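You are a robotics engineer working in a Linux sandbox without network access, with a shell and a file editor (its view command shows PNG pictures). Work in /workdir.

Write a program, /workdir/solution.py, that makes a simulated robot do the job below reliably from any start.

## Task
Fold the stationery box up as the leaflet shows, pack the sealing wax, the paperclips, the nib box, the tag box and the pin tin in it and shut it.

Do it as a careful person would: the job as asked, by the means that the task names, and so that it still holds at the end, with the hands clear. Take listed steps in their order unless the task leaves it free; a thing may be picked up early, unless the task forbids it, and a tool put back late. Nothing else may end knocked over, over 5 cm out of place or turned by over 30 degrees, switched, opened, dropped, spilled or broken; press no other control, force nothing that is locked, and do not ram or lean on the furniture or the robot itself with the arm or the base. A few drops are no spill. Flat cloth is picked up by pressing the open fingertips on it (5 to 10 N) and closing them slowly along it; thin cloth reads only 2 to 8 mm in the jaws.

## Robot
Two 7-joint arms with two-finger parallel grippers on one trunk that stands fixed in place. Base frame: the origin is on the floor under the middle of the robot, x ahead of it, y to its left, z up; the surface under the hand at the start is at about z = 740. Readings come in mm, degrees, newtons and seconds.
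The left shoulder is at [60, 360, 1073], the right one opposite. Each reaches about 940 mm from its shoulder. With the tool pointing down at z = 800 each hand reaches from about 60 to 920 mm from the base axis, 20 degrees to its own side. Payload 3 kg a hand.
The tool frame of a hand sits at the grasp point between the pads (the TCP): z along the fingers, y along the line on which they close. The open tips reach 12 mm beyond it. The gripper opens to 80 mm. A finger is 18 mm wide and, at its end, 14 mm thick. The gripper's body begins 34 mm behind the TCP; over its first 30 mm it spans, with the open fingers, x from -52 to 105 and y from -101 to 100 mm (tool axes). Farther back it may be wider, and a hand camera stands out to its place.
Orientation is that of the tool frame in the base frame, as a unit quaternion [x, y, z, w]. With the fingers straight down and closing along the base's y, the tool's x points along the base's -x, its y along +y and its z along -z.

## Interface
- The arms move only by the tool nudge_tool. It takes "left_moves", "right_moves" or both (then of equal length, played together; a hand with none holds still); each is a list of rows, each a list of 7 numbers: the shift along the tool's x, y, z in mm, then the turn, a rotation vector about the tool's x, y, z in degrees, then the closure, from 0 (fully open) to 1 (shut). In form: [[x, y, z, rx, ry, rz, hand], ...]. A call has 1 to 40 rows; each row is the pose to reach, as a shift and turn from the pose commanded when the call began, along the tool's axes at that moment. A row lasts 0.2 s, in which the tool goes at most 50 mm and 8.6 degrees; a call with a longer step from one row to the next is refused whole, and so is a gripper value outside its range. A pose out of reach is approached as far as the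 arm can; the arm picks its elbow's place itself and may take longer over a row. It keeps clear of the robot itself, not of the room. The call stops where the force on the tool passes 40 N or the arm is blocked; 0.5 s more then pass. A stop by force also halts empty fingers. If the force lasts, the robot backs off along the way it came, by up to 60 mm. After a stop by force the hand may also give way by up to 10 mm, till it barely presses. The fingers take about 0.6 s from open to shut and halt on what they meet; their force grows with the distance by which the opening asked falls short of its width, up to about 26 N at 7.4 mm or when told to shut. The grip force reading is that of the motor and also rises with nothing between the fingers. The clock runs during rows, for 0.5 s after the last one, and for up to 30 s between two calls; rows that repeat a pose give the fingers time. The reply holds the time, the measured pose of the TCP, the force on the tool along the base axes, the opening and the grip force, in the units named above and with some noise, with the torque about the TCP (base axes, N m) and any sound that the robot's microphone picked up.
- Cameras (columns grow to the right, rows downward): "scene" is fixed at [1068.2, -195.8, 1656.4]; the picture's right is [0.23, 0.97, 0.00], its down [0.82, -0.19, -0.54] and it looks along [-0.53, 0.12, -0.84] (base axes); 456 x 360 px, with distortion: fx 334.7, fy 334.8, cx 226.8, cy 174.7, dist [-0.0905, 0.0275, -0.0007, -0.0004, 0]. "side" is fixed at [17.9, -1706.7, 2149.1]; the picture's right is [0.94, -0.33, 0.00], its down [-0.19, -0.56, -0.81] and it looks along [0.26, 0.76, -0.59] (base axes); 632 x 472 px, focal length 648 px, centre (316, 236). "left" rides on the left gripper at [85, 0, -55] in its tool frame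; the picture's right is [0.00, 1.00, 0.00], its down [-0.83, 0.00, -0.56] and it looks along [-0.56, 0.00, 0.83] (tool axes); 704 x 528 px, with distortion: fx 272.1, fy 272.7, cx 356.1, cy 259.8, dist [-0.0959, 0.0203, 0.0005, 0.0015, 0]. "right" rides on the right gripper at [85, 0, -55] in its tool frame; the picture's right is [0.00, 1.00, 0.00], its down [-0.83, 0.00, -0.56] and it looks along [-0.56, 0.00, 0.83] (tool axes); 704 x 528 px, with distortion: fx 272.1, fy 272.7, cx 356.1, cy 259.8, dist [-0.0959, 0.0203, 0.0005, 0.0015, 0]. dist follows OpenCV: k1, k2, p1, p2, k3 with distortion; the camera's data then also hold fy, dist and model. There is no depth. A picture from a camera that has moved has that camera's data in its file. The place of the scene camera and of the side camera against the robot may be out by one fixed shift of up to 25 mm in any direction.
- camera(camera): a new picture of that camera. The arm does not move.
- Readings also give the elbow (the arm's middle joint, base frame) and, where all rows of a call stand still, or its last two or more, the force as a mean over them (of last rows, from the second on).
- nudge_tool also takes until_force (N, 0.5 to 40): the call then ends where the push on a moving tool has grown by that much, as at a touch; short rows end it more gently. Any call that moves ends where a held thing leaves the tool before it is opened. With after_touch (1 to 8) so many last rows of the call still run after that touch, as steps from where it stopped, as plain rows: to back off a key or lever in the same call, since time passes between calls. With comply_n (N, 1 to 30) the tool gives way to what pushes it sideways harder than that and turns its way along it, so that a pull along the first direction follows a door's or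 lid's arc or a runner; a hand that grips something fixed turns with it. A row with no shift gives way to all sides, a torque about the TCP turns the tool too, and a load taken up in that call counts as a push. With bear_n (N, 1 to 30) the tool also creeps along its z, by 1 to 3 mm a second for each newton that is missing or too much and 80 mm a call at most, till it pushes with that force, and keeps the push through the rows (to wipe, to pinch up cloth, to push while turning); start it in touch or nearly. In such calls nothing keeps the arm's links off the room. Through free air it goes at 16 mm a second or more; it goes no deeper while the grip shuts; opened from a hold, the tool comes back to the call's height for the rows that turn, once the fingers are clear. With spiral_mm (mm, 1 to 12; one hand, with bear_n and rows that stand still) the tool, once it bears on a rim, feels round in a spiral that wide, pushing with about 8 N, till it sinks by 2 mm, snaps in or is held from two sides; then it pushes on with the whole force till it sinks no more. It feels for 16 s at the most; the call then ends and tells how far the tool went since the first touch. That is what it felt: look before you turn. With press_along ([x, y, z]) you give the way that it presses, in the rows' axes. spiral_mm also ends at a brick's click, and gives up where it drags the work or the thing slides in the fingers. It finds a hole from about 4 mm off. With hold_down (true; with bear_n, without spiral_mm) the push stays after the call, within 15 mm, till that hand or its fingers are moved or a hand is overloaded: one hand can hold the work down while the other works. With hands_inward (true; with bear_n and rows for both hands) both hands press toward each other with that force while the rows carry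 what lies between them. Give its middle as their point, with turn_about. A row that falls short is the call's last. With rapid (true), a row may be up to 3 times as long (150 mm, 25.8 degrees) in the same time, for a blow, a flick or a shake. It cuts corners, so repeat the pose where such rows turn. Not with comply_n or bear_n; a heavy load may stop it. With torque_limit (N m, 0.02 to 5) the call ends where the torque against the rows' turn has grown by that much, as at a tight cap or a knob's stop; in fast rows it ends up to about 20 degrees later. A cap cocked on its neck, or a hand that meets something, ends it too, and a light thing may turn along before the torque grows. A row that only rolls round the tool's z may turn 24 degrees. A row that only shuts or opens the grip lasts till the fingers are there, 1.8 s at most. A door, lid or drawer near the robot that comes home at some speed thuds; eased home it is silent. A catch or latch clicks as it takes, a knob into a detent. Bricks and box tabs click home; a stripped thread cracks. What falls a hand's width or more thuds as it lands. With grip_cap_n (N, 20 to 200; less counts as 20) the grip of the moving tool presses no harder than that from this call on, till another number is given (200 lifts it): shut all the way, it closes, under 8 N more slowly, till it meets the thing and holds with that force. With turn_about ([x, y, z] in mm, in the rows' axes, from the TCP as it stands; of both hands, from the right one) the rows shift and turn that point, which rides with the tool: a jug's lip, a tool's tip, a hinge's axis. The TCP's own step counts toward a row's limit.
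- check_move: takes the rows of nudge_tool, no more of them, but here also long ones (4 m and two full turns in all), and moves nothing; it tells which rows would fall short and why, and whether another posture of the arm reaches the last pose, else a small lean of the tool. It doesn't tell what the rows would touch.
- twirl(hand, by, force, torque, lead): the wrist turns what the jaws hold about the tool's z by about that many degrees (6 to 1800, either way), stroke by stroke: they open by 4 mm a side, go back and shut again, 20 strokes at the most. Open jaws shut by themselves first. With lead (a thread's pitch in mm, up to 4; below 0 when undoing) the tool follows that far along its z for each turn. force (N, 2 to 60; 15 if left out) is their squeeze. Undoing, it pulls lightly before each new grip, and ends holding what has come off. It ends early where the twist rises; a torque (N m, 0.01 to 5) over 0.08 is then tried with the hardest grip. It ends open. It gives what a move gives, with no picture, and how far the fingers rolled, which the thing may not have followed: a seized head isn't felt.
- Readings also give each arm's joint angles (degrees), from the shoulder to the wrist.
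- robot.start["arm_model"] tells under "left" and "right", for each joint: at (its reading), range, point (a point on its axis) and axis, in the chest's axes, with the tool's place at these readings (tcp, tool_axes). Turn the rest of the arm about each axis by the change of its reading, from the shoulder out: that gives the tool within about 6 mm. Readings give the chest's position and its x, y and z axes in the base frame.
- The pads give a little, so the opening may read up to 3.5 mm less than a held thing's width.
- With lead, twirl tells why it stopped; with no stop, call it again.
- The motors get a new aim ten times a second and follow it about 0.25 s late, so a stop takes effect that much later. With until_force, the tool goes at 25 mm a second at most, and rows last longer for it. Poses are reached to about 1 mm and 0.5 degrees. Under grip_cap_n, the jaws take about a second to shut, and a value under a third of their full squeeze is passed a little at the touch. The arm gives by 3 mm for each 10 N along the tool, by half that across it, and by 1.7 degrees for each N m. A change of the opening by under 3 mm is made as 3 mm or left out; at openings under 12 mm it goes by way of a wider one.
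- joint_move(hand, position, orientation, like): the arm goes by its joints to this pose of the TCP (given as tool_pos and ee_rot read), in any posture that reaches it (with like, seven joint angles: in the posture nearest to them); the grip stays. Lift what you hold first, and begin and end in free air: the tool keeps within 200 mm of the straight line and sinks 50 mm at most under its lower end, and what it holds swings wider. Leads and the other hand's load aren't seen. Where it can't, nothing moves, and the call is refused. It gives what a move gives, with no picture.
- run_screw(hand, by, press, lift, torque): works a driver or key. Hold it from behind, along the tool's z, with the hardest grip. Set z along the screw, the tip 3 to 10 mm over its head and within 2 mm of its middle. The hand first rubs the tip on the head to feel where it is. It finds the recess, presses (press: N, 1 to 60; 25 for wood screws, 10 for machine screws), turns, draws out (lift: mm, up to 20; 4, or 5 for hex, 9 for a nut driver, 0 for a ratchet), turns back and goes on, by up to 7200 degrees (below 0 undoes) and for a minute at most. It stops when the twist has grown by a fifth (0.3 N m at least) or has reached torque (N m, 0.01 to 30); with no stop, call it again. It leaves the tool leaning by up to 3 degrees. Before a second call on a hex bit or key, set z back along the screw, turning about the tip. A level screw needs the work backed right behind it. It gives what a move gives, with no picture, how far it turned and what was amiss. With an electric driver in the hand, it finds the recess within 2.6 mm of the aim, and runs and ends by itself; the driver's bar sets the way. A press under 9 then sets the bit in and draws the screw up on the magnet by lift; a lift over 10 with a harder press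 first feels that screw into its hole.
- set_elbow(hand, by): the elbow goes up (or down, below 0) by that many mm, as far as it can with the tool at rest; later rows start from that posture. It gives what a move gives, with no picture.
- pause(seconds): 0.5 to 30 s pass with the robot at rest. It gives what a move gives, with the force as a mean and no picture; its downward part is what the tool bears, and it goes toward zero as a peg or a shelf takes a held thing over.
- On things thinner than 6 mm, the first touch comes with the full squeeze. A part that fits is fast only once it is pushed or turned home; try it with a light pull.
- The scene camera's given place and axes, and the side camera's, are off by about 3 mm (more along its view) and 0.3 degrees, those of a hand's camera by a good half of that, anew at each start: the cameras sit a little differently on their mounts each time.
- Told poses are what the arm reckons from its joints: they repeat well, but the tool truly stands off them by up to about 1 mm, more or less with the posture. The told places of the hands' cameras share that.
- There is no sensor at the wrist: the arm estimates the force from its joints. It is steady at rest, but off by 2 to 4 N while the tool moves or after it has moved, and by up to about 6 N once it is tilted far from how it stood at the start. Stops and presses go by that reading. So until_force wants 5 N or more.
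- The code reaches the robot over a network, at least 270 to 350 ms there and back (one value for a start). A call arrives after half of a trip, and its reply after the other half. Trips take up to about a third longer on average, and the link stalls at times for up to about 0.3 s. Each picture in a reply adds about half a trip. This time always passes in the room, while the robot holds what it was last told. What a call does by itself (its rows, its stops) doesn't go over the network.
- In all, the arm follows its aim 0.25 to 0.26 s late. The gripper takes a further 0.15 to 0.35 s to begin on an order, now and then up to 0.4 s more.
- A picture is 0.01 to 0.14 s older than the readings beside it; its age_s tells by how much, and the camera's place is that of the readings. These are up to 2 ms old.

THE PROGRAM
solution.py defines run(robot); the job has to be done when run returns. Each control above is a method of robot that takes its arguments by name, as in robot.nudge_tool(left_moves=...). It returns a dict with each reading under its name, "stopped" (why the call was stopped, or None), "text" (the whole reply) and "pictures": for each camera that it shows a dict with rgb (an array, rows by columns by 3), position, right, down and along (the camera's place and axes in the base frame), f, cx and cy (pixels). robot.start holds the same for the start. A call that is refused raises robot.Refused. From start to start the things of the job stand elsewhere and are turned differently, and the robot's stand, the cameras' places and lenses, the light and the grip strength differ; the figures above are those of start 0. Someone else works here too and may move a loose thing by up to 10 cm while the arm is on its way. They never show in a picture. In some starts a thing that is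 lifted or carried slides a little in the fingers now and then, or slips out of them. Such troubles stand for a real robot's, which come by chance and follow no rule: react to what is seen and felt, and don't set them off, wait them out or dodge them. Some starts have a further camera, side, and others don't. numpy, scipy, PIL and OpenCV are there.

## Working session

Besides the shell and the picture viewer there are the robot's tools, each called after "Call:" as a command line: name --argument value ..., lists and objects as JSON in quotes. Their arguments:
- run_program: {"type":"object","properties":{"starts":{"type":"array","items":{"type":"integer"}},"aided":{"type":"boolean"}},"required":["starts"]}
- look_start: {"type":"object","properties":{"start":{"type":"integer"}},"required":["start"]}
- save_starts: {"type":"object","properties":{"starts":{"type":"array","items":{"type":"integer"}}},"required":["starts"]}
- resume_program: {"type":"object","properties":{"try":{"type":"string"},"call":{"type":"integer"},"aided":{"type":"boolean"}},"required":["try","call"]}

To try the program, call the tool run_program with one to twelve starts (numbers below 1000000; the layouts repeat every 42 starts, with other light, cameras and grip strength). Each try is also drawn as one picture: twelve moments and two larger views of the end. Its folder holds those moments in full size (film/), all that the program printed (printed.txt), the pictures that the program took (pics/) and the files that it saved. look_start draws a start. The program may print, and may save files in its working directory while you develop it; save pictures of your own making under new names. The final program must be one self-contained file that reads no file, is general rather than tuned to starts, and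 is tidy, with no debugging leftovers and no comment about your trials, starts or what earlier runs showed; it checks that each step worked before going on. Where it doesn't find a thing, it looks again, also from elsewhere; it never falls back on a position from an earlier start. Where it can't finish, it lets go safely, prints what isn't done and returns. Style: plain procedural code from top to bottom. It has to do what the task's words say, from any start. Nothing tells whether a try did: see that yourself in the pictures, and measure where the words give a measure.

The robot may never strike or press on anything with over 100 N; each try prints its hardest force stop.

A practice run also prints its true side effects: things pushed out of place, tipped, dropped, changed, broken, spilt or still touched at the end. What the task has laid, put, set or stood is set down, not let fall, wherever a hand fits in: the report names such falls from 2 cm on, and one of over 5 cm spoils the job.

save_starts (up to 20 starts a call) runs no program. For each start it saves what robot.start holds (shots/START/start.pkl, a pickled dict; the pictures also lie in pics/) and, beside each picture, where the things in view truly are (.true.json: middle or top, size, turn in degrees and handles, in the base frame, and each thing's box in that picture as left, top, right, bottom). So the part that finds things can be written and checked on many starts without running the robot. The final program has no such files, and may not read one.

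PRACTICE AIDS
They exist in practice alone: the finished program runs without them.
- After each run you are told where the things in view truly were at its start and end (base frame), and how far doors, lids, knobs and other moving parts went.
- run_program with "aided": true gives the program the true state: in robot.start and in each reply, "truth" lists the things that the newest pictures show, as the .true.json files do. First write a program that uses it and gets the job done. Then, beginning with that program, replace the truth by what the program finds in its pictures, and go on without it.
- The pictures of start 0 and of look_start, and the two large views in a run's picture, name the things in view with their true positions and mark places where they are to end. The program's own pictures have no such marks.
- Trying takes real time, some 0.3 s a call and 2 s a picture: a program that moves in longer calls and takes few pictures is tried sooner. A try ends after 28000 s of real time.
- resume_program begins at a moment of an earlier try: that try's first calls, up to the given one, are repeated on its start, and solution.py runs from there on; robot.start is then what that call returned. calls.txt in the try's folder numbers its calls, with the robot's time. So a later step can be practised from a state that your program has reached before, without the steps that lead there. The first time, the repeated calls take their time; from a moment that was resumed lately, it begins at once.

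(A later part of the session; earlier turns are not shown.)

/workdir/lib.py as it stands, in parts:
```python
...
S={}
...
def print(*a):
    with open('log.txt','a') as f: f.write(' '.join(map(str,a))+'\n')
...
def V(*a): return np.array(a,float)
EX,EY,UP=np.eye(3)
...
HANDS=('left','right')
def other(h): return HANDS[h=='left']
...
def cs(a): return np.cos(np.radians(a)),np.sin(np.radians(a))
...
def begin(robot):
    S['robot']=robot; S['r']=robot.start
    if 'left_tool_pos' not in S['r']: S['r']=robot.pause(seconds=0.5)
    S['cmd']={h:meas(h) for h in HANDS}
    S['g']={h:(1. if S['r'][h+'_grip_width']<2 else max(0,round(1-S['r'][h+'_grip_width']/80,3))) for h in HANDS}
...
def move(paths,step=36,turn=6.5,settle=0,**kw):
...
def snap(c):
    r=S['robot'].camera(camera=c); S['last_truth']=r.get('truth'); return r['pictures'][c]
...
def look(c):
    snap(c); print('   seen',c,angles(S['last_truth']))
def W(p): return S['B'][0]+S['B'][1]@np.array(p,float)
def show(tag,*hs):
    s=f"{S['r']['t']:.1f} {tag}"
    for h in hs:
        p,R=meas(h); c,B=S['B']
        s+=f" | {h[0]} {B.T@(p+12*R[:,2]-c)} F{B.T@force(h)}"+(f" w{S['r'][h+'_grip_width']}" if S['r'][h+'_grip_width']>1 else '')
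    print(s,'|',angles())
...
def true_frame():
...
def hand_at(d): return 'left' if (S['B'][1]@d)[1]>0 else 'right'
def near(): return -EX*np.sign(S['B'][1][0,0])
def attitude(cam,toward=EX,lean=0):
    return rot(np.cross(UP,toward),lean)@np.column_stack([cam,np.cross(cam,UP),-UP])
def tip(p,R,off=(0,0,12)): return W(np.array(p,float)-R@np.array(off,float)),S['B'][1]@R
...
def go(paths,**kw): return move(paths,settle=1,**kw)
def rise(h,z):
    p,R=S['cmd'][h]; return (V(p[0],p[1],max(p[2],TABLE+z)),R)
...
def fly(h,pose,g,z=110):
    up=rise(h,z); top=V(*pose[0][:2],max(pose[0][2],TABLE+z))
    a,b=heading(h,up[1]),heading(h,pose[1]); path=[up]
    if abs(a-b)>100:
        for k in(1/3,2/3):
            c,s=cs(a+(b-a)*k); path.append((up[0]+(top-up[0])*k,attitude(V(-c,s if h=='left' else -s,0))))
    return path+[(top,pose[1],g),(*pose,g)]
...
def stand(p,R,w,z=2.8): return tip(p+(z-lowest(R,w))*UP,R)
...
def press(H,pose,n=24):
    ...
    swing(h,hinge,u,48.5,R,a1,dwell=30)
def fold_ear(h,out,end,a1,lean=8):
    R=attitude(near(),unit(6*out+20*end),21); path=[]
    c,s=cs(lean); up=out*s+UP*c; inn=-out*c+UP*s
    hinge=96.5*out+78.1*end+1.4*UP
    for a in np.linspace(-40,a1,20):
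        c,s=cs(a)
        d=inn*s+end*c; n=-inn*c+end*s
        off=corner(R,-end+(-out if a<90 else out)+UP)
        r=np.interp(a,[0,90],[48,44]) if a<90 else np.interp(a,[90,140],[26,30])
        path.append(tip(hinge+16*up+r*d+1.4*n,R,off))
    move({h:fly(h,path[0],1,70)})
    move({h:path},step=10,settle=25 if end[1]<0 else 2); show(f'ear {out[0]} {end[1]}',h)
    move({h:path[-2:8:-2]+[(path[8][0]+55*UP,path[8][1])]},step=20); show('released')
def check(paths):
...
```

```bash
cd /workdir && for f in exp_049.py exp_056.py exp_059.py exp_061.py exp.py; do echo "=== $f"; cat $f; done; cat mk.sh last.sh
```

```text
=== exp_049.py
def main(robot):
    begin(robot); true_frame()
    fold_side(near()); fold_side(-near())
    for end in(-EY,EY):
        h=hand_at(end); H=other(h)
        ph=stand(-end*155,attitude(-end,-end,15),72)
        come({H:(ph,0.1),h:(tip(110*end+100*UP,attitude(near())),1)}); press(H,ph,16)
        for out in(near(),-near()):
            snap(h); true_frame(); fold_ear(h,out,end,150 if end[1]<0 else 130,lean=5)
    go({h:[rise(h,130)] for h in HANDS})
    snap('scene'); S['r']=robot.pause(seconds=.5); true_frame()
    h=hand_at(-EY); H=other(h); u=EY
    ph=stand(V(0,50,0),attitude(EY,EY,12),80)
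    R=attitude(-EY,near(),12)
    come({H:(ph,0),h:(tip(V(0,-200,20),R),1)}); press(H,ph,20)
    snap(h); true_frame()
    hinge=V(0,-131,0); L=51.5
    to_edge(h,hinge,u,L,R)
    move({h:arc(hinge+7*u,u,R,[L],[0])},step=3,settle=1); show('push',h)
    for a in range(20,121,20):
        A=np.linspace(a-20,a,4)[1:]
        move({h:[arc(hinge+np.interp(x,[30,90],[7,2])*u,u,R,[L-np.interp(x,[30,90],[0,4])],[x])[0] for x in A]},step=6); show(f'lift {a}',h)
    move({h:arc(hinge,u,R,[L+15],[110])},step=10); show('released')
=== exp_056.py
def on_inner(fw,bend,r):
    wt=min(88,bend-12)
    return V(0,-81.5,1.4)+48.2*d2(fw)+6.7*d2(fw+wt)+r*d2(fw+bend)+1.4*d2(fw+bend-90)
def main(robot):
    begin(robot); true_frame()
    h=hand_at(-EY); H=other(h); u=EY
    R=attitude(-EY,-EY,22); off=V(-9,0,12)
    R0=attitude(-EY,-EY,15)
    for out in(EX,-EX):
        P=lambda x,z:tip(x*out-62*EY+z*UP,R0,corner(R0,-out)*V(0,1,1))
        move({h:[rise(h,80),P(118,80),P(118,36)]})
        move({h:[P(98,36)]},step=3,settle=2); show('square',h)
        move({h:[P(118,36),P(118,80)]},step=15); show('released',h)
    move({h:[(*tip(V(0,-190,80),R,off),1),tip(V(0,-186,12),R,off)]})
    for fw,b,r,lean in((0,25,34,22),(5,42,31,22),(20,48,31,22),(45,48,31,22),(70,50,32,22),(82,55,33,22),(84,70,36,22),(84,85,40,20),(84,96,44,15),(84,110,27,10),(84,125,27,10),(84,140,27,10)):
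        R2=attitude(-EY,-EY,lean)
        move({h:[tip(on_inner(fw,b,r),R2,V(-9 if b<100 else 9,0,12))]},step=5); show(f'{fw} {b}',h)
    S['r']=robot.pause(seconds=2); show('dwell',h)
    move({h:[tip(on_inner(80,b,30),R2,V(9,0,12)) for b in(130,100,60)]+[tip(V(0,-70,110),R2)]},step=10); show('released',h)
    R=attitude(near()); s=np.sign(R[1,1])
    ph=stand(EY*155,attitude(EY,EY,15),72)
    def lead(fw,b,r,w): return (*tip(on_inner(fw,b,r),R,V(0,s*(w/2+14*(b<=92)),12)),1-w/80)
    come({H:(ph,0.1),h:(tip(V(0,-100,110),R),.25)}); press(H,ph,16)
    snap(h); true_frame()
    move({h:[lead(52,60,43,60)]},step=15)
    for a in((55,85,43,60),(70,88,43,60),(88,92,44,60),(88,110,33,55),(88,130,35,45),(88,150,38,32),(88,165,40,22)):
        move({h:[lead(*a)]},step=5); show(f'{a}',h)
    go({H:[(ph[0]+10*UP,ph[1])]})
    move({h:[(*tip(V(0,-78,10),R),1)]},step=3,settle=8); show('closed',h)
    for z in(5,2,-1):
        move({h:[tip(V(0,-78,z),R)]},step=2,settle=1); show(f'z {z}',h)
    move({h:[tip(V(0,-78,8),R)]},step=2,settle=1)
    move({h:[(*tip(V(0,-78,8),R),.8)]},settle=3); show('open',h)
=== exp_059.py
def mv(*a,**k):
    try: move(*a,**k)
    except Abort: pass
def main(robot):
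    begin(robot); true_frame()
    h=hand_at(-EY); H=other(h); u=EY; S['g'][h]=1
    ph=stand(EY*105,attitude(EY,EY,15),30)
    move({H:[rise(H,70),(ph[0]+60*UP,ph[1],1-30/80)]},settle=3); press(H,ph,16)
    p=where(h)
    for a in(3,6,9,12,6,0,-4):
        R=attitude(near(),-EY,a)
        mv({h:[(*tip(p,R),1)]},turn=1,settle=2); show(f'lean {a}',h); print('     M',S['B'][1].T@S['r'][h+'_moment']*10)
    R=attitude(near())
    mv({h:[(*tip(p,R),.8)]},settle=3); show('open',h)
    mv({h:[(*tip(p,R),.65)]},settle=3); show('open',h)
    look(h)
=== exp_061.py
def main(robot):
    begin(robot); true_frame()
    h=hand_at(EY); H=other(h); o=EY
    move({x:[rise(x,130)] for x in HANDS},settle=4); sync(h); sync(H)
    for out in(near(),-near()):
        u=-out; R=attitude(near(),o,15); hinge=92*out+250*o
        ph,g=(stand(45*u+145*o,attitude(-o,-o,20),80),0) if out@near()>0 else (stand(20*u+115*o,attitude(u),80),0)
        up=lambda p:(V(*p[0][:2],TABLE+110),p[1])
        pw=tip(hinge-48*u+12*UP,R,corner(R,u))
        go({h:fly(h,(W(V(0,330,130)),R),1,130),H:fly(H,(W(V(0,0,130)),ph[1]),g,130)})
        go({h:[up(pw)],H:[up(ph)]})
        press(H,ph); snap(H); true_frame()
        lift(h,hinge,u,40,R); true_frame()
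        swing(h,hinge,u,40,R,158,dwell=25)
    u=-EY; R=attitude(EY,near(),12); hinge=282.7*EY; ph=stand(150*EY,attitude(-EY,-EY,12),80)
    go({h:fly(h,(W(V(0,330,130)),R),1,130),H:fly(H,(W(V(0,60,130)),ph[1]),0,130)})
    go({H:[up(ph)]}); press(H,ph,20); snap(H); true_frame()
    lift(h,hinge,u,40.3,R); swing(h,hinge,u,40.3,R,170,dwell=25)
    go({x:[rise(x,130)] for x in HANDS}); look(h); look('scene')
=== exp.py
def e2(a): return V(0,cs(a)[0],cs(a)[1])
def on_lid(bw,lid,r): return V(0,81.5,1.4)+48*e2(bw)+r*e2(bw+lid)+1.4*e2(bw+lid-90)
def main(robot):
    begin(robot); snap('scene'); S['r']=robot.pause(seconds=.5); true_frame()
    h=hand_at(EY); H=other(h); u=-EY
    S['g'][h]=0; move({h:[rise(h,230)],H:[rise(H,70)]},settle=4); sync(h); sync(H); look('scene')
    ph=stand(30*EY,attitude(-EY,-EY,15),80)
    go({H:fly(H,(ph[0]+60*UP,ph[1]),0,60),h:[(*tip(V(0,300,220),attitude(EY)),1)]}); press(H,ph,16)
    R=attitude(EY,EY,22); off=V(-9,0,12)
    move({h:[tip(V(0,300,200),R,off),tip(V(0,295,25),R,off)]})
    for bw,l,r in((0,15,138),(5,28,132),(20,30,130),(40,30,130),(60,30,130),(70,30,130)):
        move({h:[tip(on_lid(bw,l,r),R,off)]},step=8); show(f'{bw} {l}',h)
    S['r']=robot.pause(seconds=4)
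    move({h:[tip(on_lid(bw,l,135),R,off) for bw,l in((55,22),(40,16),(30,10))]},step=14); show('released',h)
    ph=stand(-78*EY,attitude(-EY,-EY,15),80,53)
    go({H:fly(H,(ph[0]+30*UP,ph[1]),0,80)}); press(H,ph,12)
    for bw,l,r in((45,18,130),(60,25,130),(75,28,130),(88,28,135),(90,45,135),(90,55,135),(90,65,135),(90,72,135),(90,78,135),(90,84,135),(90,90,135),(90,92,135)):
        if l==65: go({H:[rise(H,80),(W(V(0,-220,120)),ph[1])]})
        R=attitude(EY,EY,np.interp(l,[45,85],[22,0]))
        move({h:[tip(on_lid(bw,l,r),R,off)]},step=8 if l<50 else 4); show(f'{bw} {l}',h)
    S['r']=robot.pause(seconds=8); show('dwell',h)
    move({h:[tip(on_lid(90,80,135),R,off)]},step=5); show('up',h)
    move({h:[tip(on_lid(88,50,145),R,off)]},step=10); show('up',h)
    S['r']=robot.pause(seconds=8); look('scene')
#!/bin/bash
cat lib.py ${1:-exp.py} > solution.py
#!/bin/bash
for d in $(ls -d /workdir/runs/* | sort -V | tail -${1:-1}); do echo $d; cat $d/log.txt; done
```

View /workdir/start0/pics/000_scene.png

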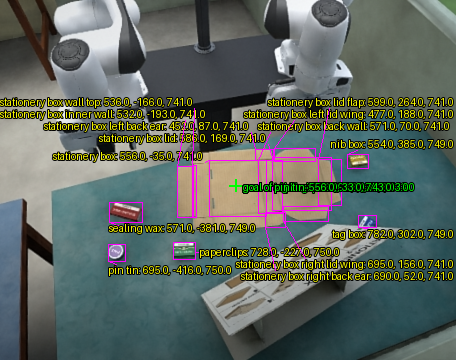

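View /workdir/start0/pics/000_side.png

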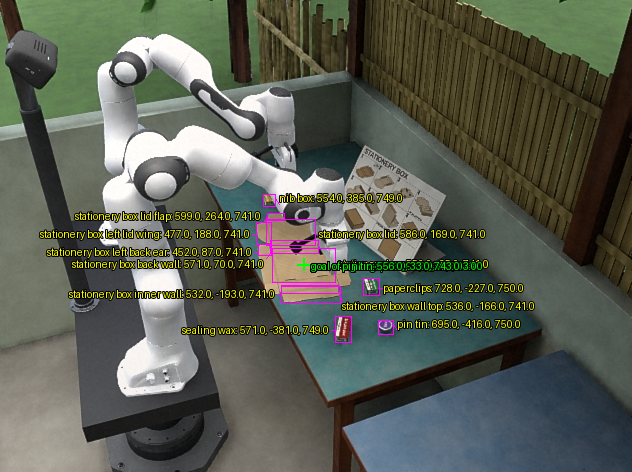

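```bash
cd /workdir && ls runs | tail -30; ls runs/064_start0 runs/061_start0; cat runs/064_start0/log.txt; cat runs/061_start0/log.txt; cat shots/0/pics/*scene*.true.json | python3 -c "
import json,sys
d=json.load(sys.stdin)
for t in d['things']: print(t)"
```

```text
037_start0
038_start0
039_start0
040_start0
041_start0
042_start0
043_start0
044_start0
045_start0
046_start0
047_start0
048_start0
049_start0
049_start42
049_start84
050_start0
051_start0
052_start0
053_start0
054_start0
055_start0
056_start0
057_start0
058_start0
059_start0
060_start0
061_start0
062_start0
063_start0
064_start0
runs/061_start0:
calls.txt
film
film.png
log.txt
pics
printed.txt
solution.py

runs/064_start0:
calls.txt
film
film.png
log.txt
pics
printed.txt
solution.py
   seen scene @566,-38,-10 fw=90 iw=99 lbe=66 lfp=80 ls=89 rbe=67 rs=89 wt=80
529.1 hold 10 | r [2.2 29.4 7.7] F[-3.2 -4.1 22.3] w80.0 | @566,-38,-10 fw=91 iw=93 l=9 lbe=66 ls=89 rbe=67 rs=89 wt=86
534.6 0 15 | l [1.4 281.0 36.5] F[-0.7 18.2 4.4] | @566,-40,-11 fw=91 iw=90 l=17 lbe=66 lfp=82 ls=89 rbe=67 rs=89
   ! 536.2 ['stopped in row 4 (right hand): the force on the tool passed its limit at 70 N (the readings are from after the stop)']
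     left elbow [293.9, 355.0, 1301.1] q [-3.2, 31.4, 13.0, 119.9, 28.2, 33.6, -116.4]
     right elbow [307.7, -254.9, 1258.1] q [18.6, 41.2, 14.3, 115.4, 2.2, 15.8, -53.0]
536.2 ABORT | l [0.8 269.0 51.3] F[-1.0 1.3 0.6] | r [2.2 29.5 5.3] F[0.2 1.2 7.8] w80.0 | @564,-54,-10 fw=89 iw=88 l=13 lbe=66 lfp=89 ls=90 rbe=67 rs=89
364.6 hold 13 | r [45.0 146.0 6.1] F[-2.9 -5.3 21.7] w80.0 | @562,-42,-10 lbe=66 ls=89 rbe=67 rs=89
371.1 push | l [-136.2 238.4 4.2] F[-11.0 4.1 3.8] | @564,-42,-10 lbe=66 ls=89 rbe=67 rs=89
373.8 lift | l [-131.5 238.0 24.7] F[-11.8 4.7 -2.7] | @565,-42,-10 l=5 lbe=66 llw=16 ls=89 rbe=67 rs=89
375.1 released | @565,-42,-10 lbe=66 llw=2 ls=89 rbe=67 rs=89
391.1 swing 158 | l [-70.4 237.4 17.9] F[-1.3 -0.2 4.5] | @564,-41,-12 lbe=66 llw=155 ls=89 rbe=67 rs=89
393.7 released | @564,-41,-12 lbe=66 llw=91 ls=89 rbe=67 rs=89
408.6 hold 11 | r [-20.4 115.8 3.3] F[-4.4 -5.7 22.8] w80.0 | @563,-41,-12 lbe=66 llw=91 ls=89 rbe=67 rs=89
415.1 push | l [137.1 238.8 6.7] F[11.7 4.2 0.5] | @564,-40,-11 lbe=66 llw=91 ls=89 rbe=67 rlw=4 rs=89
417.8 lift | l [129.2 238.2 27.3] F[7.9 4.3 -0.3] | @564,-40,-11 lbe=66 llw=91 ls=89 rbe=67 rlw=35 rs=89
419.1 released | @564,-40,-11 lbe=66 llw=91 ls=89 rbe=67 rlw=13 rs=89
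   ! 431.5 ['the left forearm leant on something, up to 11 N']
435.2 swing 158 | l [71.9 236.7 18.4] F[0.2 1.2 5.2] | @565,-39,-11 lbe=66 llw=91 ls=89 rbe=67 rlw=156 rs=89
437.9 released | @565,-39,-11 lbe=66 llw=91 ls=89 rbe=67 rlw=91 rs=89
452.5 hold 10 | r [-0.4 151.1 4.9] F[-2.1 -4.7 18.5] w80.0 | @565,-39,-11 lbe=66 llw=91 ls=89 rbe=67 rlw=91 rs=89
459.3 push | l [14.4 331.0 4.0] F[-0.2 13.9 1.2] | @565,-39,-11 lbe=66 llw=91 ls=89 rbe=67 rlw=91 rs=89
462.0 lift | l [14.9 322.1 26.9] F[0.4 10.4 1.0] | @565,-39,-11 lbe=66 lfp=37 llw=91 ls=89 rbe=67 rlw=91 rs=89
463.4 released | @565,-39,-11 lbe=66 lfp=14 llw=91 ls=89 rbe=67 rlw=91 rs=89
479.7 swing 170 | l [14.2 260.0 11.7] F[0.2 2.7 7.0] | @565,-39,-11 lbe=66 lfp=168 llw=91 ls=89 rbe=67 rlw=91 rs=89
482.8 released | @565,-39,-11 lbe=66 lfp=99 llw=91 ls=89 rbe=67 rlw=91 rs=89
   seen left @565,-39,-11 lbe=66 lfp=99 llw=91 ls=89 rbe=67 rlw=91 rs=89
   seen scene @565,-39,-11 lbe=66 lfp=99 llw=91 ls=89 rbe=67 rlw=91 rs=89
{'name': 'stationery box', 'centre': [556.0, -35.0, 741.0], 'size': [193.0, 163.0, 3.0], 'yaw': -8.0, 'tilt': 0, 'foot_top_z': [740.0, 743.0], 'box': [209, 160, 266, 216]}
{'name': 'sealing wax', 'centre': [571.0, -381.0, 749.0], 'size': [90.0, 40.0, 18.0], 'yaw': -118.0, 'tilt': 0, 'foot_top_z': [740.0, 758.0], 'box': [109, 202, 142, 222]}
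{'name': 'stationery box inside', 'top': [556.0, -33.0, 743.0], 'size': [166.0, 126.0], 'yaw': -8.0}
{'name': 'paperclips', 'centre': [728.0, -227.0, 750.0], 'size': [60.0, 40.0, 20.0], 'yaw': -100.0, 'tilt': 0, 'foot_top_z': [740.0, 760.0], 'box': [173, 242, 195, 259]}
{'name': 'nib box', 'centre': [554.0, 385.0, 749.0], 'size': [55.0, 36.0, 18.0], 'yaw': 87.0, 'tilt': 0, 'foot_top_z': [740.0, 758.0], 'box': [347, 154, 368, 168]}
{'name': 'tag box', 'centre': [782.0, 302.0, 749.0], 'size': [70.0, 38.0, 18.0], 'yaw': -51.0, 'tilt': 0, 'foot_top_z': [740.0, 758.0], 'box': [358, 215, 376, 227]}
{'name': 'pin tin', 'centre': [695.0, -416.0, 750.0], 'size': [44.0, 44.0, 20.0], 'yaw': -120.0, 'tilt': 0, 'foot_top_z': [740.0, 760.0], 'box': [108, 244, 125, 261]}
{'name': 'stationery box lid', 'centre': [586.0, 169.0, 741.0], 'moves': 'turns', 'axis': [0.99, -0.15, 0.0], 'pivot': [574.0, 94.0, 741.0], 'now': 0.0, 'shut_open': [90.0, 0.0], 'box': [272, 157, 331, 210]}
{'name': 'stationery box back wall', 'centre': [571.0, 70.0, 741.0], 'moves': 'turns', 'axis': [0.99, -0.15, 0.0], 'pivot': [567.0, 46.0, 741.0], 'now': -0.0, 'shut_open': [90.0, 0.0], 'box': [258, 160, 282, 213]}
{'name': 'stationery box left lid wing', 'centre': [477.0, 188.0, 741.0], 'handles': [[465.0, 201.0, 741.0]], 'moves': 'turns', 'axis': [0.15, 0.99, 0.0], 'pivot': [494.0, 183.0, 741.0], 'now': 0.0, 'shut_open': [90.0, 0.0], 'box': [274, 148, 315, 161]}
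{'name': 'stationery box left back ear', 'centre': [452.0, 87.0, 741.0], 'handles': [[464.0, 106.0, 741.0]], 'moves': 'turns', 'axis': [0.99, -0.15, 0.0], 'pivot': [447.0, 60.0, 741.0], 'now': 0.0, 'shut_open': [90.0, 0.0], 'box': [255, 149, 273, 160]}
{'name': 'stationery box inner wall', 'centre': [532.0, -193.0, 741.0], 'handles': [[530.0, -209.0, 741.0]], 'moves': 'turns', 'axis': [-0.99, 0.15, 0.0], 'pivot': [536.0, -170.0, 741.0], 'now': 0.0, 'shut_open': [90.0, 0.0], 'box': [177, 166, 193, 217]}
{'name': 'stationery box lid flap', 'centre': [599.0, 264.0, 741.0], 'handles': [[601.0, 277.0, 741.0]], 'moves': 'turns', 'axis': [0.99, -0.15, 0.0], 'pivot': [597.0, 245.0, 741.0], 'now': 0.0, 'shut_open': [90.0, 0.0], 'box': [318, 159, 341, 205]}
{'name': 'stationery box wall top', 'centre': [536.0, -166.0, 741.0], 'moves': 'turns', 'axis': [-0.99, 0.15, 0.0], 'pivot': [537.0, -163.0, 741.0], 'now': -0.0, 'shut_open': [90.0, 0.0], 'box': [192, 165, 196, 217]}
{'name': 'stationery box right lid wing', 'centre': [695.0, 156.0, 741.0], 'handles': [[710.0, 165.0, 741.0]], 'moves': 'turns', 'axis': [-0.15, -0.99, 0.0], 'pivot': [677.0, 156.0, 741.0], 'now': 0.0, 'shut_open': [90.0, 0.0], 'box': [283, 206, 328, 221]}
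{'name': 'stationery box right back ear', 'centre': [690.0, 52.0, 741.0], 'handles': [[689.0, 73.0, 741.0]], 'moves': 'turns', 'axis': [0.99, -0.15, 0.0], 'pivot': [687.0, 25.0, 741.0], 'now': 0.0, 'shut_open': [90.0, 0.0], 'box': [265, 212, 285, 227]}
```

```bash
cd /workdir
python3 - <<'E'
s=open('lib.py').read()
s=s.replace("def fold_ear(h,out,end,a1,lean=8):","def fold_ear(h,out,end,a1,lean=8,a0=-40):").replace("np.linspace(-40,a1,20)","np.linspace(a0,a1,20)").replace("settle=25 if end[1]<0 else 2","settle=25")
s=s.replace("path[-2:8:-2]+[(path[8][0]+55*UP,path[8][1])]","path[-2:k:-2]+[(path[k][0]+55*UP,path[k][1])]").replace("    c,s=cs(lean); up=","    k=8 if a0<0 else 1\n    c,s=cs(lean); up=")
open('lib.py','w').write(s)
E
cat > exp.py <<'E'
def e2(a): return V(0,cs(a)[0],cs(a)[1])
def on_lid(bw,lid,r,d=-1.4): return V(0,81.5,1.4)+48*e2(bw)+r*e2(bw+lid)+d*e2(bw+lid+90)
def main(robot):
    begin(robot); snap('scene'); S['r']=robot.pause(seconds=.5); true_frame()
    h=hand_at(EY); H=other(h); u=-EY
    ph=stand(-78*EY,attitude(-EY,-EY,15),80,51)
    go({H:fly(H,(ph[0]+30*UP,ph[1]),0,80),h:fly(h,tip(V(0,200,130),attitude(near())),1,130)}); press(H,ph,16)
    for out in(near(),-near()):
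        snap(h); true_frame(); fold_ear(h,out,EY,150,lean=1,a0=35)
    go({x:[rise(x,130)] for x in HANDS})
    ph=stand(40*EY,attitude(-EY,-EY,12),80)
    X=92*near()
    def grip(bw,l,lean): return tip(X+on_lid(bw,l,110,24),attitude(EY,EY,lean),(0,0,2))
    p=grip(0,0,12)
    go({h:fly(h,(p[0]+40*UP,p[1]),.6,130)})
    go({H:fly(H,(ph[0]+60*UP,ph[1]),0,80)}); press(H,ph,16); snap(H); true_frame()
    move({h:[grip(0,0,12)]},step=15); move({h:[(*grip(0,0,12),1)]},settle=3); show('pinch',h,H)
    for bw,l,lean in((5,8,5),(15,15,-3),(28,18,-10),(40,18,-15)):
        move({h:[grip(bw,l,lean)]},step=8); show(f'{bw} {l}',h,H)
    S['r']=robot.pause(seconds=4)
    move({h:[grip(24,10,-8)]},step=8); show('back',h,H)
    move({h:[(*grip(24,10,-8),.6)]},settle=3); show('open',h,H)
    move({h:[tip(X+on_lid(24,10,120,70),attitude(EY,EY,-8),(0,0,2)),rise(h,200)]}); show('off',h,H)
    go({H:[rise(H,90)]}); look('scene')
E
./mk.sh
```

```text
(no output)
```

Call:
resume_program --try "061_start0" --call 189 --aided true

```text
start 0: the program ran to its end; ended at 579 s after 35 calls; force stops 0; side effects: none; picture: runs/065_start0/film.png
truly, at the start (base frame, mm): stationery box middle [556.0, -35.0, 741.0], turned -8.0 degrees; sealing wax middle [571.0, -381.0, 749.0], turned -118.0 degrees; stationery box inside top [556.0, -33.0, 743.0], turned -8.0 degrees; paperclips middle [728.0, -227.0, 750.0], turned -100.0 degrees; nib box middle [554.0, 385.0, 749.0], turned 87.0 degrees; tag box middle [782.0, 302.0, 749.0], turned -51.0 degrees; pin tin middle [695.0, -416.0, 750.0], turned -120.0 degrees; stationery box lid middle [586.0, 169.0, 741.0], turned to 0.0 degrees (shut 90.0, open 0.0); stationery box back wall middle [571.0, 70.0, 741.0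], turned to -0.0 degrees (shut 90.0, open 0.0); stationery box left lid wing middle [477.0, 188.0, 741.0], turned to 0.0 degrees (shut 90.0, open 0.0); stationery box left back ear middle [452.0, 87.0, 741.0], turned to 0.0 degrees (shut 90.0, open 0.0); stationery box inner wall middle [532.0, -193.0, 741.0], turned to 0.0 degrees (shut 90.0, open 0.0); stationery box lid flap middle [599.0, 264.0, 741.0], turned to 0.0 degrees (shut 90.0, open 0.0); stationery box wall top middle [536.0, -166.0, 741.0], turned to -0.0 degrees (shut 90.0, open 0.0); stationery box right lid wing middle [695.0, 156.0, 741.0], turned to 0.0 degrees (shut 90.0, open 0.0); stationery box right back ear middle [690.0, 52.0, 741.0], turned to 0.0 degrees (shut 90.0, open 0.0)
truly, at the end (base frame, mm): stationery box middle [567.0, -38.0, 741.0], turned -11.0 degrees; sealing wax middle [571.0, -381.0, 749.0], turned -118.0 degrees; stationery box inside top [567.0, -37.0, 743.0], turned -11.0 degrees; paperclips middle [708.0, -176.0, 750.0], turned -101.0 degrees; nib box middle [554.0, 385.0, 749.0], turned 87.0 degrees; tag box middle [782.0, 302.0, 749.0], turned -51.0 degrees; pin tin middle [695.0, -416.0, 750.0], turned -120.0 degrees; stationery box left back ear middle [512.0, 51.0, 766.0], turned to 91.2 degrees (shut 90.0, open 0.0); stationery box right back ear middle [650.0, 27.0, 766.0], turned to 88.1 degrees (shut 90.0, open 0.0); stationery box back wall middle [586.0, 65.0, 749.0], turned to 17.1 degrees (shut 90.0, open 0.0); stationery box left side middle [472.0, -21.0, 766.0], turned to 89.1 degrees (shut 90.0, open 0.0); stationery box wall top middle [552.0, -116.0, 790.0], turned to 80.1 degrees (shut 90.0, open 0.0); stationery box right side middle [662.0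, -56.0, 766.0], turned to 88.8 degrees (shut 90.0, open 0.0); stationery box inner wall middle [553.0, -112.0, 767.0], turned to 98.9 degrees (shut 90.0, open 0.0); stationery box front wall middle [552.0, -119.0, 766.0], turned to 89.5 degrees (shut 90.0, open 0.0); stationery box left lid wing middle [512.0, 173.0, 798.0], turned to 89.2 degrees (shut 90.0, open 0.0)
truly, parts that move: stationery box lid turns from 90 (shut) to 0 (open) degrees: 0 at the start, -0.1 to 8.7 on the way, 0.7 at the end; stationery box back wall turns from 90 (shut) to 0 (open) degrees: -0 at the start, -0.1 to 48.4 on the way, 17.1 at the end; stationery box left lid wing turns from 90 (shut) to 0 (open) degrees: 0 at the start, 0 to 131.1 on the way, 89.2 at the end; stationery box left back ear turns from 90 (shut) to 0 (open) degrees: 0 at the start, 0 to 155.3 on the way, 91.2 at the end; stationery box inner wall turns from 90 (shut) to 0 (open) degrees: 0 at the start, 0 to 98.9 on the way, 98.9 at the end; stationery box lid flap turns from 90 (shut) to 0 (open) degrees: 0 at the start, 0 to 98.9 on the way, 98.9 at the end; stationery box wall top turns from 90 (shut) to 0 (open) degrees: -0 at the start, -0 to 80.1 on the way, 80.1 at the end; stationery box right lid wing turns from 90 (shut) to 0 (open) degrees: 0 at the start, 0 to 129.5 on the way, 91.4 at the end
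```

```bash
cd /workdir && ./last.sh
```

```text
/workdir/runs/065_start0
498.1 hold 8 | r [0.3 -77.6 52.3] F[-2.5 -3.0 15.3] w80.0 | @565,-39,-11 fw=90 iw=99 lfp=99 llw=91 ls=89 rlw=91 rs=89 wt=80
512.6 ear -1.0 1.0 | l [-72.1 66.7 14.5] F[1.9 1.9 4.5] | @565,-39,-11 fw=90 iw=99 lbe=155 llw=131 ls=89 rfe=90 rs=89 wt=80
516.3 released | @565,-39,-11 fw=90 iw=99 lbe=91 llw=91 ls=89 rfe=90 rs=89 wt=80
531.1 ear 1.0 1.0 | l [70.3 65.6 14.6] F[-0.7 1.6 5.4] | @565,-39,-11 fw=90 iw=99 lbe=91 ls=89 rbe=150 rlw=130 rs=89 wt=80
534.8 released | @565,-39,-11 fw=90 iw=99 lbe=91 ls=89 rbe=88 rlw=91 rs=89 wt=80
551.5 hold 8 | r [0.3 40.1 5.1] F[-3.6 -5.4 16.9] w80.0 | @566,-39,-11 fw=90 iw=99 lbe=91 lfp=99 llw=91 ls=89 rbe=88 rs=89
556.3 pinch | l [-92.5 237.8 15.0] F[1.6 1.2 1.3] w2.9 | r [-0.4 40.3 5.1] F[-3.0 -4.3 16.6] w80.0 | @566,-39,-11 fw=90 iw=99 lbe=91 lfp=99 llw=90 ls=89 rbe=88 rs=89
558.0 5 8 | l [-92.9 231.9 42.6] F[3.7 1.9 -3.7] w2.9 | r [-0.2 40.5 5.1] F[-2.4 -2.8 16.1] w80.0 | @566,-38,-10 bw=10 fw=90 iw=99 lbe=91 lfp=99 llw=89 ls=89 rbe=88 rs=89
560.0 15 15 | l [-92.9 213.4 78.9] F[-0.1 4.6 -1.2] w2.9 | r [-0.2 40.5 5.1] F[-2.7 -4.3 17.1] w80.0 | @567,-38,-10 bw=21 fw=90 iw=99 l=6 lbe=91 lfp=99 llw=89 ls=89 rbe=88 rs=89
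562.2 28 18 | l [-93.1 187.0 109.6] F[2.6 3.5 -0.5] w2.9 | r [-0.2 40.5 5.1] F[-2.3 -3.2 15.8] w80.0 | @567,-38,-10 bw=36 fw=90 iw=99 l=6 lbe=91 lfp=99 llw=89 ls=89 rbe=88 rs=89
564.1 40 18 | l [-93.0 161.1 128.6] F[2.6 4.9 1.1] w2.9 | r [-0.1 40.5 5.1] F[-1.8 -3.0 15.8] w80.0 | @567,-38,-10 bw=48 fw=90 iw=99 l=5 lbe=91 lfp=99 llw=89 ls=89 rbe=88 rs=89
571.6 back | l [-92.3 204.2 91.3] F[1.9 -3.9 0.8] w2.9 | r [0.3 41.1 4.9] F[-1.4 -2.3 15.8] w80.0 | @567,-38,-10 bw=25 fw=90 iw=99 l=9 lbe=91 lfp=99 llw=90 ls=89 rbe=88 rs=89
573.7 open | l [-92.9 204.8 91.8] F[-0.1 -0.7 0.0] w32.0 | r [0.3 41.2 4.9] F[-1.0 -2.1 16.0] w80.0 | @567,-38,-10 bw=17 fw=90 iw=99 l=1 lbe=91 lfp=99 llw=89 ls=89 rbe=88 rs=89
576.5 off | l [-93.0 204.9 187.9] F[-1.1 0.7 0.5] w32.0 | r [0.4 41.3 4.9] F[-0.9 -1.9 15.9] w80.0 | @567,-38,-10 bw=17 fw=90 iw=99 lbe=91 lfp=99 llw=89 ls=89 rbe=88 rs=89 wt=80
   seen scene @567,-38,-11 bw=17 fw=90 iw=99 lbe=91 llw=89 ls=89 rbe=88 rs=89 wt=80
```

```bash
cd /workdir
tail -3 runs/065_start0/calls.txt
cat > exp.py <<'E'
def e2(a): return V(0,cs(a)[0],cs(a)[1])
def on_lid(bw,lid,r,d=-1.4): return V(0,81.5,1.4)+48*e2(bw)+r*e2(bw+lid)+d*e2(bw+lid+90)
def main(robot):
    begin(robot); snap('scene'); S['r']=robot.pause(seconds=.5); true_frame()
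    h=hand_at(EY); H=other(h); u=-EY
    ph=stand(-78*EY,attitude(-EY,-EY,20),80,51)
    R=attitude(EY,EY,22); off=V(-9,0,12)
    go({H:fly(H,(ph[0]+30*UP,ph[1]),0,80),h:[(*tip(V(0,300,200),R,off),1)]}); press(H,ph,12)
    move({h:[tip(V(0,295,25),R,off)]})
    for bw,l,r in((14,1,160),(20,2,140),(30,8,130),(45,12,130),(60,15,130),(75,20,130),(88,28,135),(90,45,135),(90,55,135),(90,65,135),(90,72,135),(90,78,135),(90,84,135),(90,90,135),(90,92,135)):
        if l==55: go({H:[rise(H,80),(W(V(0,-220,120)),ph[1])]})
        R=attitude(EY,EY,np.interp(l,[45,85],[22,0]))
        move({h:[tip(on_lid(bw,l,r),R,off)]},step=8 if l<50 else 4); show(f'{bw} {l}',h)
    S['r']=robot.pause(seconds=8); show('dwell',h)
    move({h:[tip(on_lid(90,80,135),R,off)]},step=5); show('up',h)
    move({h:[tip(on_lid(88,50,145),R,off)]},step=10); show('up',h)
    S['r']=robot.pause(seconds=8); look('scene')
E
./mk.sh
```

```text
222 576.5 s nudge_tool
223 578.6 s nudge_tool
224 579.0 s camera
```

Call:
resume_program --try "065_start0" --call 224 --aided true

```text
start 0: the program ran to its end; ended at 598 s after 10 calls; force stops 1, the hardest at 40 N; side effects: vr box roll is still touched; vr box lid is still touched; picture: runs/066_start0/film.png
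truly, at the start (base frame, mm): stationery box middle [556.0, -35.0, 741.0], turned -8.0 degrees; sealing wax middle [571.0, -381.0, 749.0], turned -118.0 degrees; stationery box inside top [556.0, -33.0, 743.0], turned -8.0 degrees; paperclips middle [728.0, -227.0, 750.0], turned -100.0 degrees; nib box middle [554.0, 385.0, 749.0], turned 87.0 degrees; tag box middle [782.0, 302.0, 749.0], turned -51.0 degrees; pin tin middle [695.0, -416.0, 750.0], turned -120.0 degrees; stationery box lid middle [586.0, 169.0, 741.0], turned to 0.0 degrees (shut 90.0, open 0.0); stationery box back wall middle [571.0, 70.0, 741.0], turned to -0.0 degrees (shut 90.0, open 0.0); stationery box left lid wing middle [477.0, 188.0, 741.0], turned to 0.0 degrees (shut 90.0, open 0.0); stationery box left back ear middle [452.0, 87.0, 741.0], turned to 0.0 degrees (shut 90.0, open 0.0); stationery box inner wall middle [532.0, -193.0, 741.0], turned to 0.0 degrees (shut 90.0, open 0.0); stationery box lid flap middle [599.0, 264.0, 741.0], turned to 0.0 degrees (shut 90.0, open 0.0); stationery box wall top middle [536.0, -166.0, 741.0], turned to -0.0 degrees (shut 90.0, open 0.0); stationery box right lid wing middle [695.0, 156.0, 741.0], turned to 0.0 degrees (shut 90.0, open 0.0); stationery box right back ear middle [690.0, 52.0, 741.0], turned to 0.0 degrees (shut 90.0, open 0.0)
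truly, at the end (base frame, mm): stationery box middle [567.0, -45.0, 741.0], turned -11.0 degrees; sealing wax middle [571.0, -381.0, 749.0], turned -118.0 degrees; stationery box inside top [567.0, -43.0, 743.0], turned -11.0 degrees; paperclips middle [708.0, -176.0, 750.0], turned -101.0 degrees; nib box middle [554.0, 385.0, 749.0], turned 87.0 degrees; tag box middle [782.0, 302.0, 749.0], turned -51.0 degrees; pin tin middle [695.0, -416.0, 750.0], turned -120.0 degrees; stationery box wall top middle [552.0, -122.0, 790.0], turned to 80.9 degrees (shut 90.0, open 0.0); stationery box lid flap middle [610.0, 185.0, 868.0], turned to 98.9 degrees (shut 90.0, open 0.0); stationery box inner wall middle [553.0, -119.0, 767.0], turned to 98.1 degrees (shut 90.0, open 0.0); stationery box front wall middle [551.0, -126.0, 766.0], turned to 89.5 degrees (shut 90.0, open 0.0); stationery box lid middle [601.0, 137.0, 810.0], turned to 4.7 degrees (shut 90.0, open 0.0); stationery box left lid wing middle [508.0, 146.0, 827.0], turned to 89.2 degrees (shut 90.0, open 0.0); stationery box right lid wing middle [689.0, 113.0, 827.0], turned to 91.4 degrees (shut 90.0, open 0.0); stationery box right side middle [662.0, -63.0, 766.0], turned to 88.9 degrees (shut 90.0, open 0.0); stationery box left side middle [471.0, -27.0, 766.0], turned to 89.1 degrees (shut 90.0, open 0.0)
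truly, parts that move: stationery box lid turns from 90 (shut) to 0 (open) degrees: 0 at the start, -0.1 to 8.7 on the way, 4.7 at the end; stationery box back wall turns from 90 (shut) to 0 (open) degrees: -0 at the start, -0.1 to 48.4 on the way, 17.1 at the end; stationery box left lid wing turns from 90 (shut) to 0 (open) degrees: 0 at the start, 0 to 131.1 on the way, 89.2 at the end; stationery box left back ear turns from 90 (shut) to 0 (open) degrees: 0 at the start, 0 to 155.3 on the way, 91.2 at the end; stationery box inner wall turns from 90 (shut) to 0 (open) degrees: 0 at the start, 0 to 98.9 on the way, 98.1 at the end; stationery box lid flap turns from 90 (shut) to 0 (open) degrees: 0 at the start, 0 to 98.9 on the way, 98.9 at the end; stationery box wall top turns from 90 (shut) to 0 (open) degrees: -0 at the start, -0 to 80.9 on the way, 80.9 at the end; stationery box right lid wing turns from 90 (shut) to 0 (open) degrees: 0 at the start, 0 to 129.5 on the way, 91.4 at the end
```

```bash
cd /workdir && ./last.sh
```

```text
/workdir/runs/066_start0
589.5 hold 7 | r [0.5 -78.1 52.3] F[-2.4 -1.6 11.6] w80.0 | @567,-38,-11 bw=17 fw=90 iw=99 lbe=91 lfp=99 ls=89 rbe=88 rs=89 wt=80
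593.6 14 1 | l [-0.7 291.0 49.4] F[0.9 0.9 -0.4] | @567,-38,-11 fw=90 iw=99 l=1 lfp=99 llw=89 ls=89 rlw=91 rs=89 wt=80
595.4 20 2 | l [0.1 265.6 66.1] F[0.6 2.4 -0.5] | @567,-41,-11 fw=90 iw=99 l=2 lfp=99 llw=89 ls=89 rlw=91 rs=89 wt=80
   ! 597.5 ['stopped in row 6 (right hand): the force on the tool passed its limit at 40 N (the readings are from after the stop)']
     left elbow [273.1, 368.0, 1320.9] q [-10.6, 26.8, 22.5, 121.6, 20.9, 35.7, -108.0]
     right elbow [280.9, -343.9, 1313.0] q [-6.5, 29.5, 30.0, 133.2, 16.1, 11.1, -76.1]
597.5 ABORT | l [0.2 245.0 95.9] F[0.2 1.5 0.8] | r [1.4 -78.6 54.7] F[1.9 -0.0 1.6] w80.0 | @567,-45,-11 fw=90 iw=98 l=5 lfp=99 llw=89 ls=89 rlw=91 rs=89 wt=81
```

```bash
cd /workdir
cat > exp.py <<'E'
def e2(a): return V(0,cs(a)[0],cs(a)[1])
def on_lid(bw,lid,r,d=-1.4): return V(0,81.5,1.4)+48*e2(bw)+r*e2(bw+lid)+d*e2(bw+lid+90)
def main(robot):
    begin(robot); snap('scene'); S['r']=robot.pause(seconds=.5); true_frame()
    h=hand_at(EY); H=other(h); u=-EY
    ph=tip(97*near()+V(0,-46,32),attitude(-EY,-EY,30))
    R=attitude(EY,EY,22); off=V(-9,0,12)
    go({H:fly(H,(ph[0]+35*UP,ph[1]),.7,80),h:[(*tip(V(0,300,200),R,off),1)]})
    move({H:[ph]},step=10); move({H:[(*ph,1)]},settle=3); show('pinch',H)
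    move({h:[tip(V(0,295,25),R,off)]})
    for bw,l,r in((14,1,160),(20,2,140),(30,8,130),(45,12,130),(60,15,130),(75,20,130),(88,28,135),(90,40,135),(90,55,135),(90,65,135),(90,72,135),(90,78,135),(90,84,135),(90,90,135),(90,92,135)):
        if l==55:
            move({H:[(*ph,.7)]},settle=3); go({H:[(ph[0]-35*ph[1][:,2],ph[1]),(W(V(0,-220,120)),ph[1])]}); show('left',h)
        R=attitude(EY,EY,np.interp(l,[45,85],[22,0]))
        move({h:[tip(on_lid(bw,l,r),R,off)]},step=8 if l<50 else 4); show(f'{bw} {l}',h)
    S['r']=robot.pause(seconds=8); show('dwell',h)
    move({h:[tip(on_lid(90,80,135),R,off)]},step=5); show('up',h)
    move({h:[tip(on_lid(88,50,145),R,off)]},step=10); show('up',h)
    S['r']=robot.pause(seconds=8); look('scene')
E
./mk.sh
```

```text
(no output)
```

Call:
resume_program --try "065_start0" --call 224 --aided true

```text
start 0: the program ran to its end; ended at 649 s after 28 calls; force stops 0; side effects: vr box lid is still touched; picture: runs/067_start0/film.png
truly, at the start (base frame, mm): stationery box middle [556.0, -35.0, 741.0], turned -8.0 degrees; sealing wax middle [571.0, -381.0, 749.0], turned -118.0 degrees; stationery box inside top [556.0, -33.0, 743.0], turned -8.0 degrees; paperclips middle [728.0, -227.0, 750.0], turned -100.0 degrees; nib box middle [554.0, 385.0, 749.0], turned 87.0 degrees; tag box middle [782.0, 302.0, 749.0], turned -51.0 degrees; pin tin middle [695.0, -416.0, 750.0], turned -120.0 degrees; stationery box lid middle [586.0, 169.0, 741.0], turned to 0.0 degrees (shut 90.0, open 0.0); stationery box back wall middle [571.0, 70.0, 741.0], turned to -0.0 degrees (shut 90.0, open 0.0); stationery box left lid wing middle [477.0, 188.0, 741.0], turned to 0.0 degrees (shut 90.0, open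 0.0); stationery box left back ear middle [452.0, 87.0, 741.0], turned to 0.0 degrees (shut 90.0, open 0.0); stationery box inner wall middle [532.0, -193.0, 741.0], turned to 0.0 degrees (shut 90.0, open 0.0); stationery box lid flap middle [599.0, 264.0, 741.0], turned to 0.0 degrees (shut 90.0, open 0.0); stationery box wall top middle [536.0, -166.0, 741.0], turned to -0.0 degrees (shut 90.0, open 0.0); stationery box right lid wing middle [695.0, 156.0, 741.0], turned to 0.0 degrees (shut 90.0, open 0.0); stationery box right back ear middle [690.0, 52.0, 741.0], turned to 0.0 degrees (shut 90.0, open 0.0)
truly, at the end (base frame, mm): stationery box middle [562.0, -57.0, 741.0], turned -11.0 degrees; sealing wax middle [571.0, -381.0, 749.0], turned -118.0 degrees; paperclips middle [708.0, -176.0, 750.0], turned -101.0 degrees; nib box middle [554.0, 385.0, 749.0], turned 87.0 degrees; tag box middle [782.0, 302.0, 749.0], turned -51.0 degrees; pin tin middle [695.0, -416.0, 750.0], turned -120.0 degrees; stationery box lid flap middle [556.0, -84.0, 880.0], turned to 98.7 degrees (shut 90.0, open 0.0); stationery box lid middle [569.0, -19.0, 842.0], turned to 58.7 degrees (shut 90.0, open 0.0); stationery box right lid wing middle [656.0, -52.0, 831.0], turned to 90.8 degrees (shut 90.0, open 0.0); stationery box left lid wing middle [476.0, -17.0, 831.0], turned to 89.2 degrees (shut 90.0, open 0.0); stationery box wall top middle [546.0, -134.0, 790.0], turned to 80.1 degrees (shut 90.0, open 0.0); stationery box front wall middle [546.0, -138.0, 766.0], turned to 89.5 degrees (shut 90.0, open 0.0); stationery box inner wall middle [547.0, -131.0, 767.0], turned to 98.9 degrees (shut 90.0, open 0.0); stationery box back wall middle [578.0, 28.0, 765.0],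 turned to 76.4 degrees (shut 90.0, open 0.0); stationery box right side middle [656.0, -76.0, 766.0], turned to 89.5 degrees (shut 90.0, open 0.0); stationery box left side middle [467.0, -39.0, 766.0], turned to 90.2 degrees (shut 90.0, open 0.0)
truly, parts that move: stationery box lid turns from 90 (shut) to 0 (open) degrees: 0 at the start, 0 to 92.2 on the way, 58.7 at the end; stationery box back wall turns from 90 (shut) to 0 (open) degrees: -0 at the start, -0 to 90.5 on the way, 76.4 at the end; stationery box left lid wing turns from 90 (shut) to 0 (open) degrees: 0 at the start, 0 to 89.2 on the way, 89.2 at the end; stationery box left back ear turns from 90 (shut) to 0 (open) degrees: 0 at the start, 0 to 91.2 on the way, 91.2 at the end; stationery box inner wall turns from 90 (shut) to 0 (open) degrees: 0 at the start, 0 to 98.9 on the way, 98.9 at the end; stationery box lid flap turns from 90 (shut) to 0 (open) degrees: 0 at the start, 0 to 98.9 on the way, 98.7 at the end; stationery box wall top turns from 90 (shut) to 0 (open) degrees: -0 at the start, -0 to 80.1 on the way, 80.1 at the end; stationery box right lid wing turns from 90 (shut) to 0 (open) degrees: 0 at the start, 0 to 91.4 on the way, 90.8 at the end
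```

```bash
cd /workdir && ./last.sh
```

```text
/workdir/runs/067_start0
587.6 pinch | r [-96.8 -46.1 31.9] F[2.5 -0.3 -1.9] w2.9 | @567,-39,-11 bw=17 fw=90 iw=99 lbe=91 lfe=90 lfp=99 ls=90 rs=89 wt=80
591.6 14 1 | l [-0.3 290.9 49.6] F[0.1 1.6 0.4] | @567,-38,-10 fw=90 iw=99 l=1 lbe=91 lfe=90 lfp=99 ls=90 rlw=91 wt=80
593.2 20 2 | l [0.9 266.3 66.8] F[1.3 3.4 1.5] | @566,-40,-11 fw=90 iw=99 l=2 lfe=90 lfp=99 llw=89 ls=90 rlw=91 wt=80
595.4 30 8 | l [1.4 239.1 104.5] F[2.7 10.8 6.9] | @566,-41,-11 fw=90 iw=99 l=11 lfe=90 lfp=99 llw=89 ls=90 rlw=91 wt=80
597.7 45 12 | l [1.2 197.7 142.7] F[2.6 6.3 5.2] | @566,-41,-11 fw=90 iw=99 l=19 lfe=90 lfp=99 llw=89 ls=90 rlw=91 wt=80
600.0 60 15 | l [0.0 148.4 164.8] F[0.6 2.8 -0.2] | @566,-39,-11 fw=90 iw=99 l=24 lfe=90 lfp=99 llw=89 ls=90 rlw=91 wt=80
602.5 75 20 | l [-0.5 91.6 174.0] F[0.2 2.1 1.1] | @566,-39,-11 fw=90 iw=99 l=23 lfe=90 lfp=99 llw=89 ls=90 rlw=91 wt=80
605.0 88 28 | l [-0.3 33.6 167.8] F[0.7 2.2 0.9] | @566,-39,-11 fw=90 iw=99 l=25 lfe=90 lfp=99 llw=89 ls=90 rlw=91 wt=80
606.9 90 40 | l [-0.7 4.1 150.0] F[-0.1 2.2 1.5] | @566,-39,-11 fw=90 iw=99 l=39 lfe=90 lfp=99 llw=89 ls=90 rlw=91 wt=80
612.5 left | l [-0.8 3.9 150.3] F[0.3 1.6 1.7] | @565,-43,-11 bw=90 fw=90 iw=99 l=38 lfp=99 llw=89 rbe=90 rlw=91 wt=80
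615.1 90 55 | l [-0.9 -20.5 124.8] F[0.5 1.3 1.7] | @563,-49,-11 bw=90 fw=90 iw=99 l=52 lfp=99 llw=89 rlw=91 rs=89 wt=80
617.2 90 65 | l [-0.2 -31.0 105.5] F[0.0 0.3 3.5] | @563,-50,-11 fw=90 iw=99 l=62 lfe=90 lfp=99 llw=89 rlw=91 rs=89 wt=80
619.1 90 72 | l [-1.0 -37.7 90.5] F[0.4 0.1 4.0] | @562,-52,-11 fw=90 iw=99 l=70 lfe=90 lfp=99 llw=89 rlw=91 rs=89 wt=80
620.8 90 78 | l [-0.9 -40.8 77.9] F[0.2 0.7 2.9] | @562,-52,-11 fw=90 iw=99 l=76 lfe=90 lfp=99 llw=89 rlw=91 rs=89 wt=80
622.5 90 84 | l [-0.9 -43.8 64.3] F[0.5 1.1 2.8] | @562,-53,-11 fw=90 iw=99 l=83 lfe=90 lfp=99 llw=89 rlw=91 rs=89 wt=80
624.2 90 90 | l [-0.5 -44.4 50.9] F[0.8 0.6 2.8] | @563,-52,-11 fw=90 iw=99 l=90 lfe=90 lfp=99 llw=89 rlw=91 rs=89 wt=80
625.7 90 92 | l [-0.6 -44.5 46.1] F[-0.7 0.5 3.9] | @563,-52,-11 fw=90 iw=99 l=92 lfe=90 lfp=99 llw=89 rlw=91 rs=89 wt=80
634.6 dwell | l [-0.6 -44.5 46.1] F[-0.2 0.4 3.8] | @563,-52,-11 fw=90 iw=99 l=92 lfe=90 lfp=99 llw=89 rlw=91 rs=90 wt=80
636.7 up | l [-0.3 -42.8 74.4] F[0.9 0.1 0.7] | @562,-56,-11 fw=90 iw=99 l=82 lfe=90 lfp=99 llw=89 rlw=91 rs=90 wt=80
639.2 up | l [-0.6 -14.9 146.9] F[1.4 -0.6 0.7] | @562,-57,-11 bw=76 fw=90 iw=99 l=59 lfp=99 llw=89 rlw=91 rs=90 wt=80
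   seen scene @562,-57,-11 bw=76 fw=90 iw=99 l=59 lfp=99 llw=89 rlw=91 rs=90 wt=80
```

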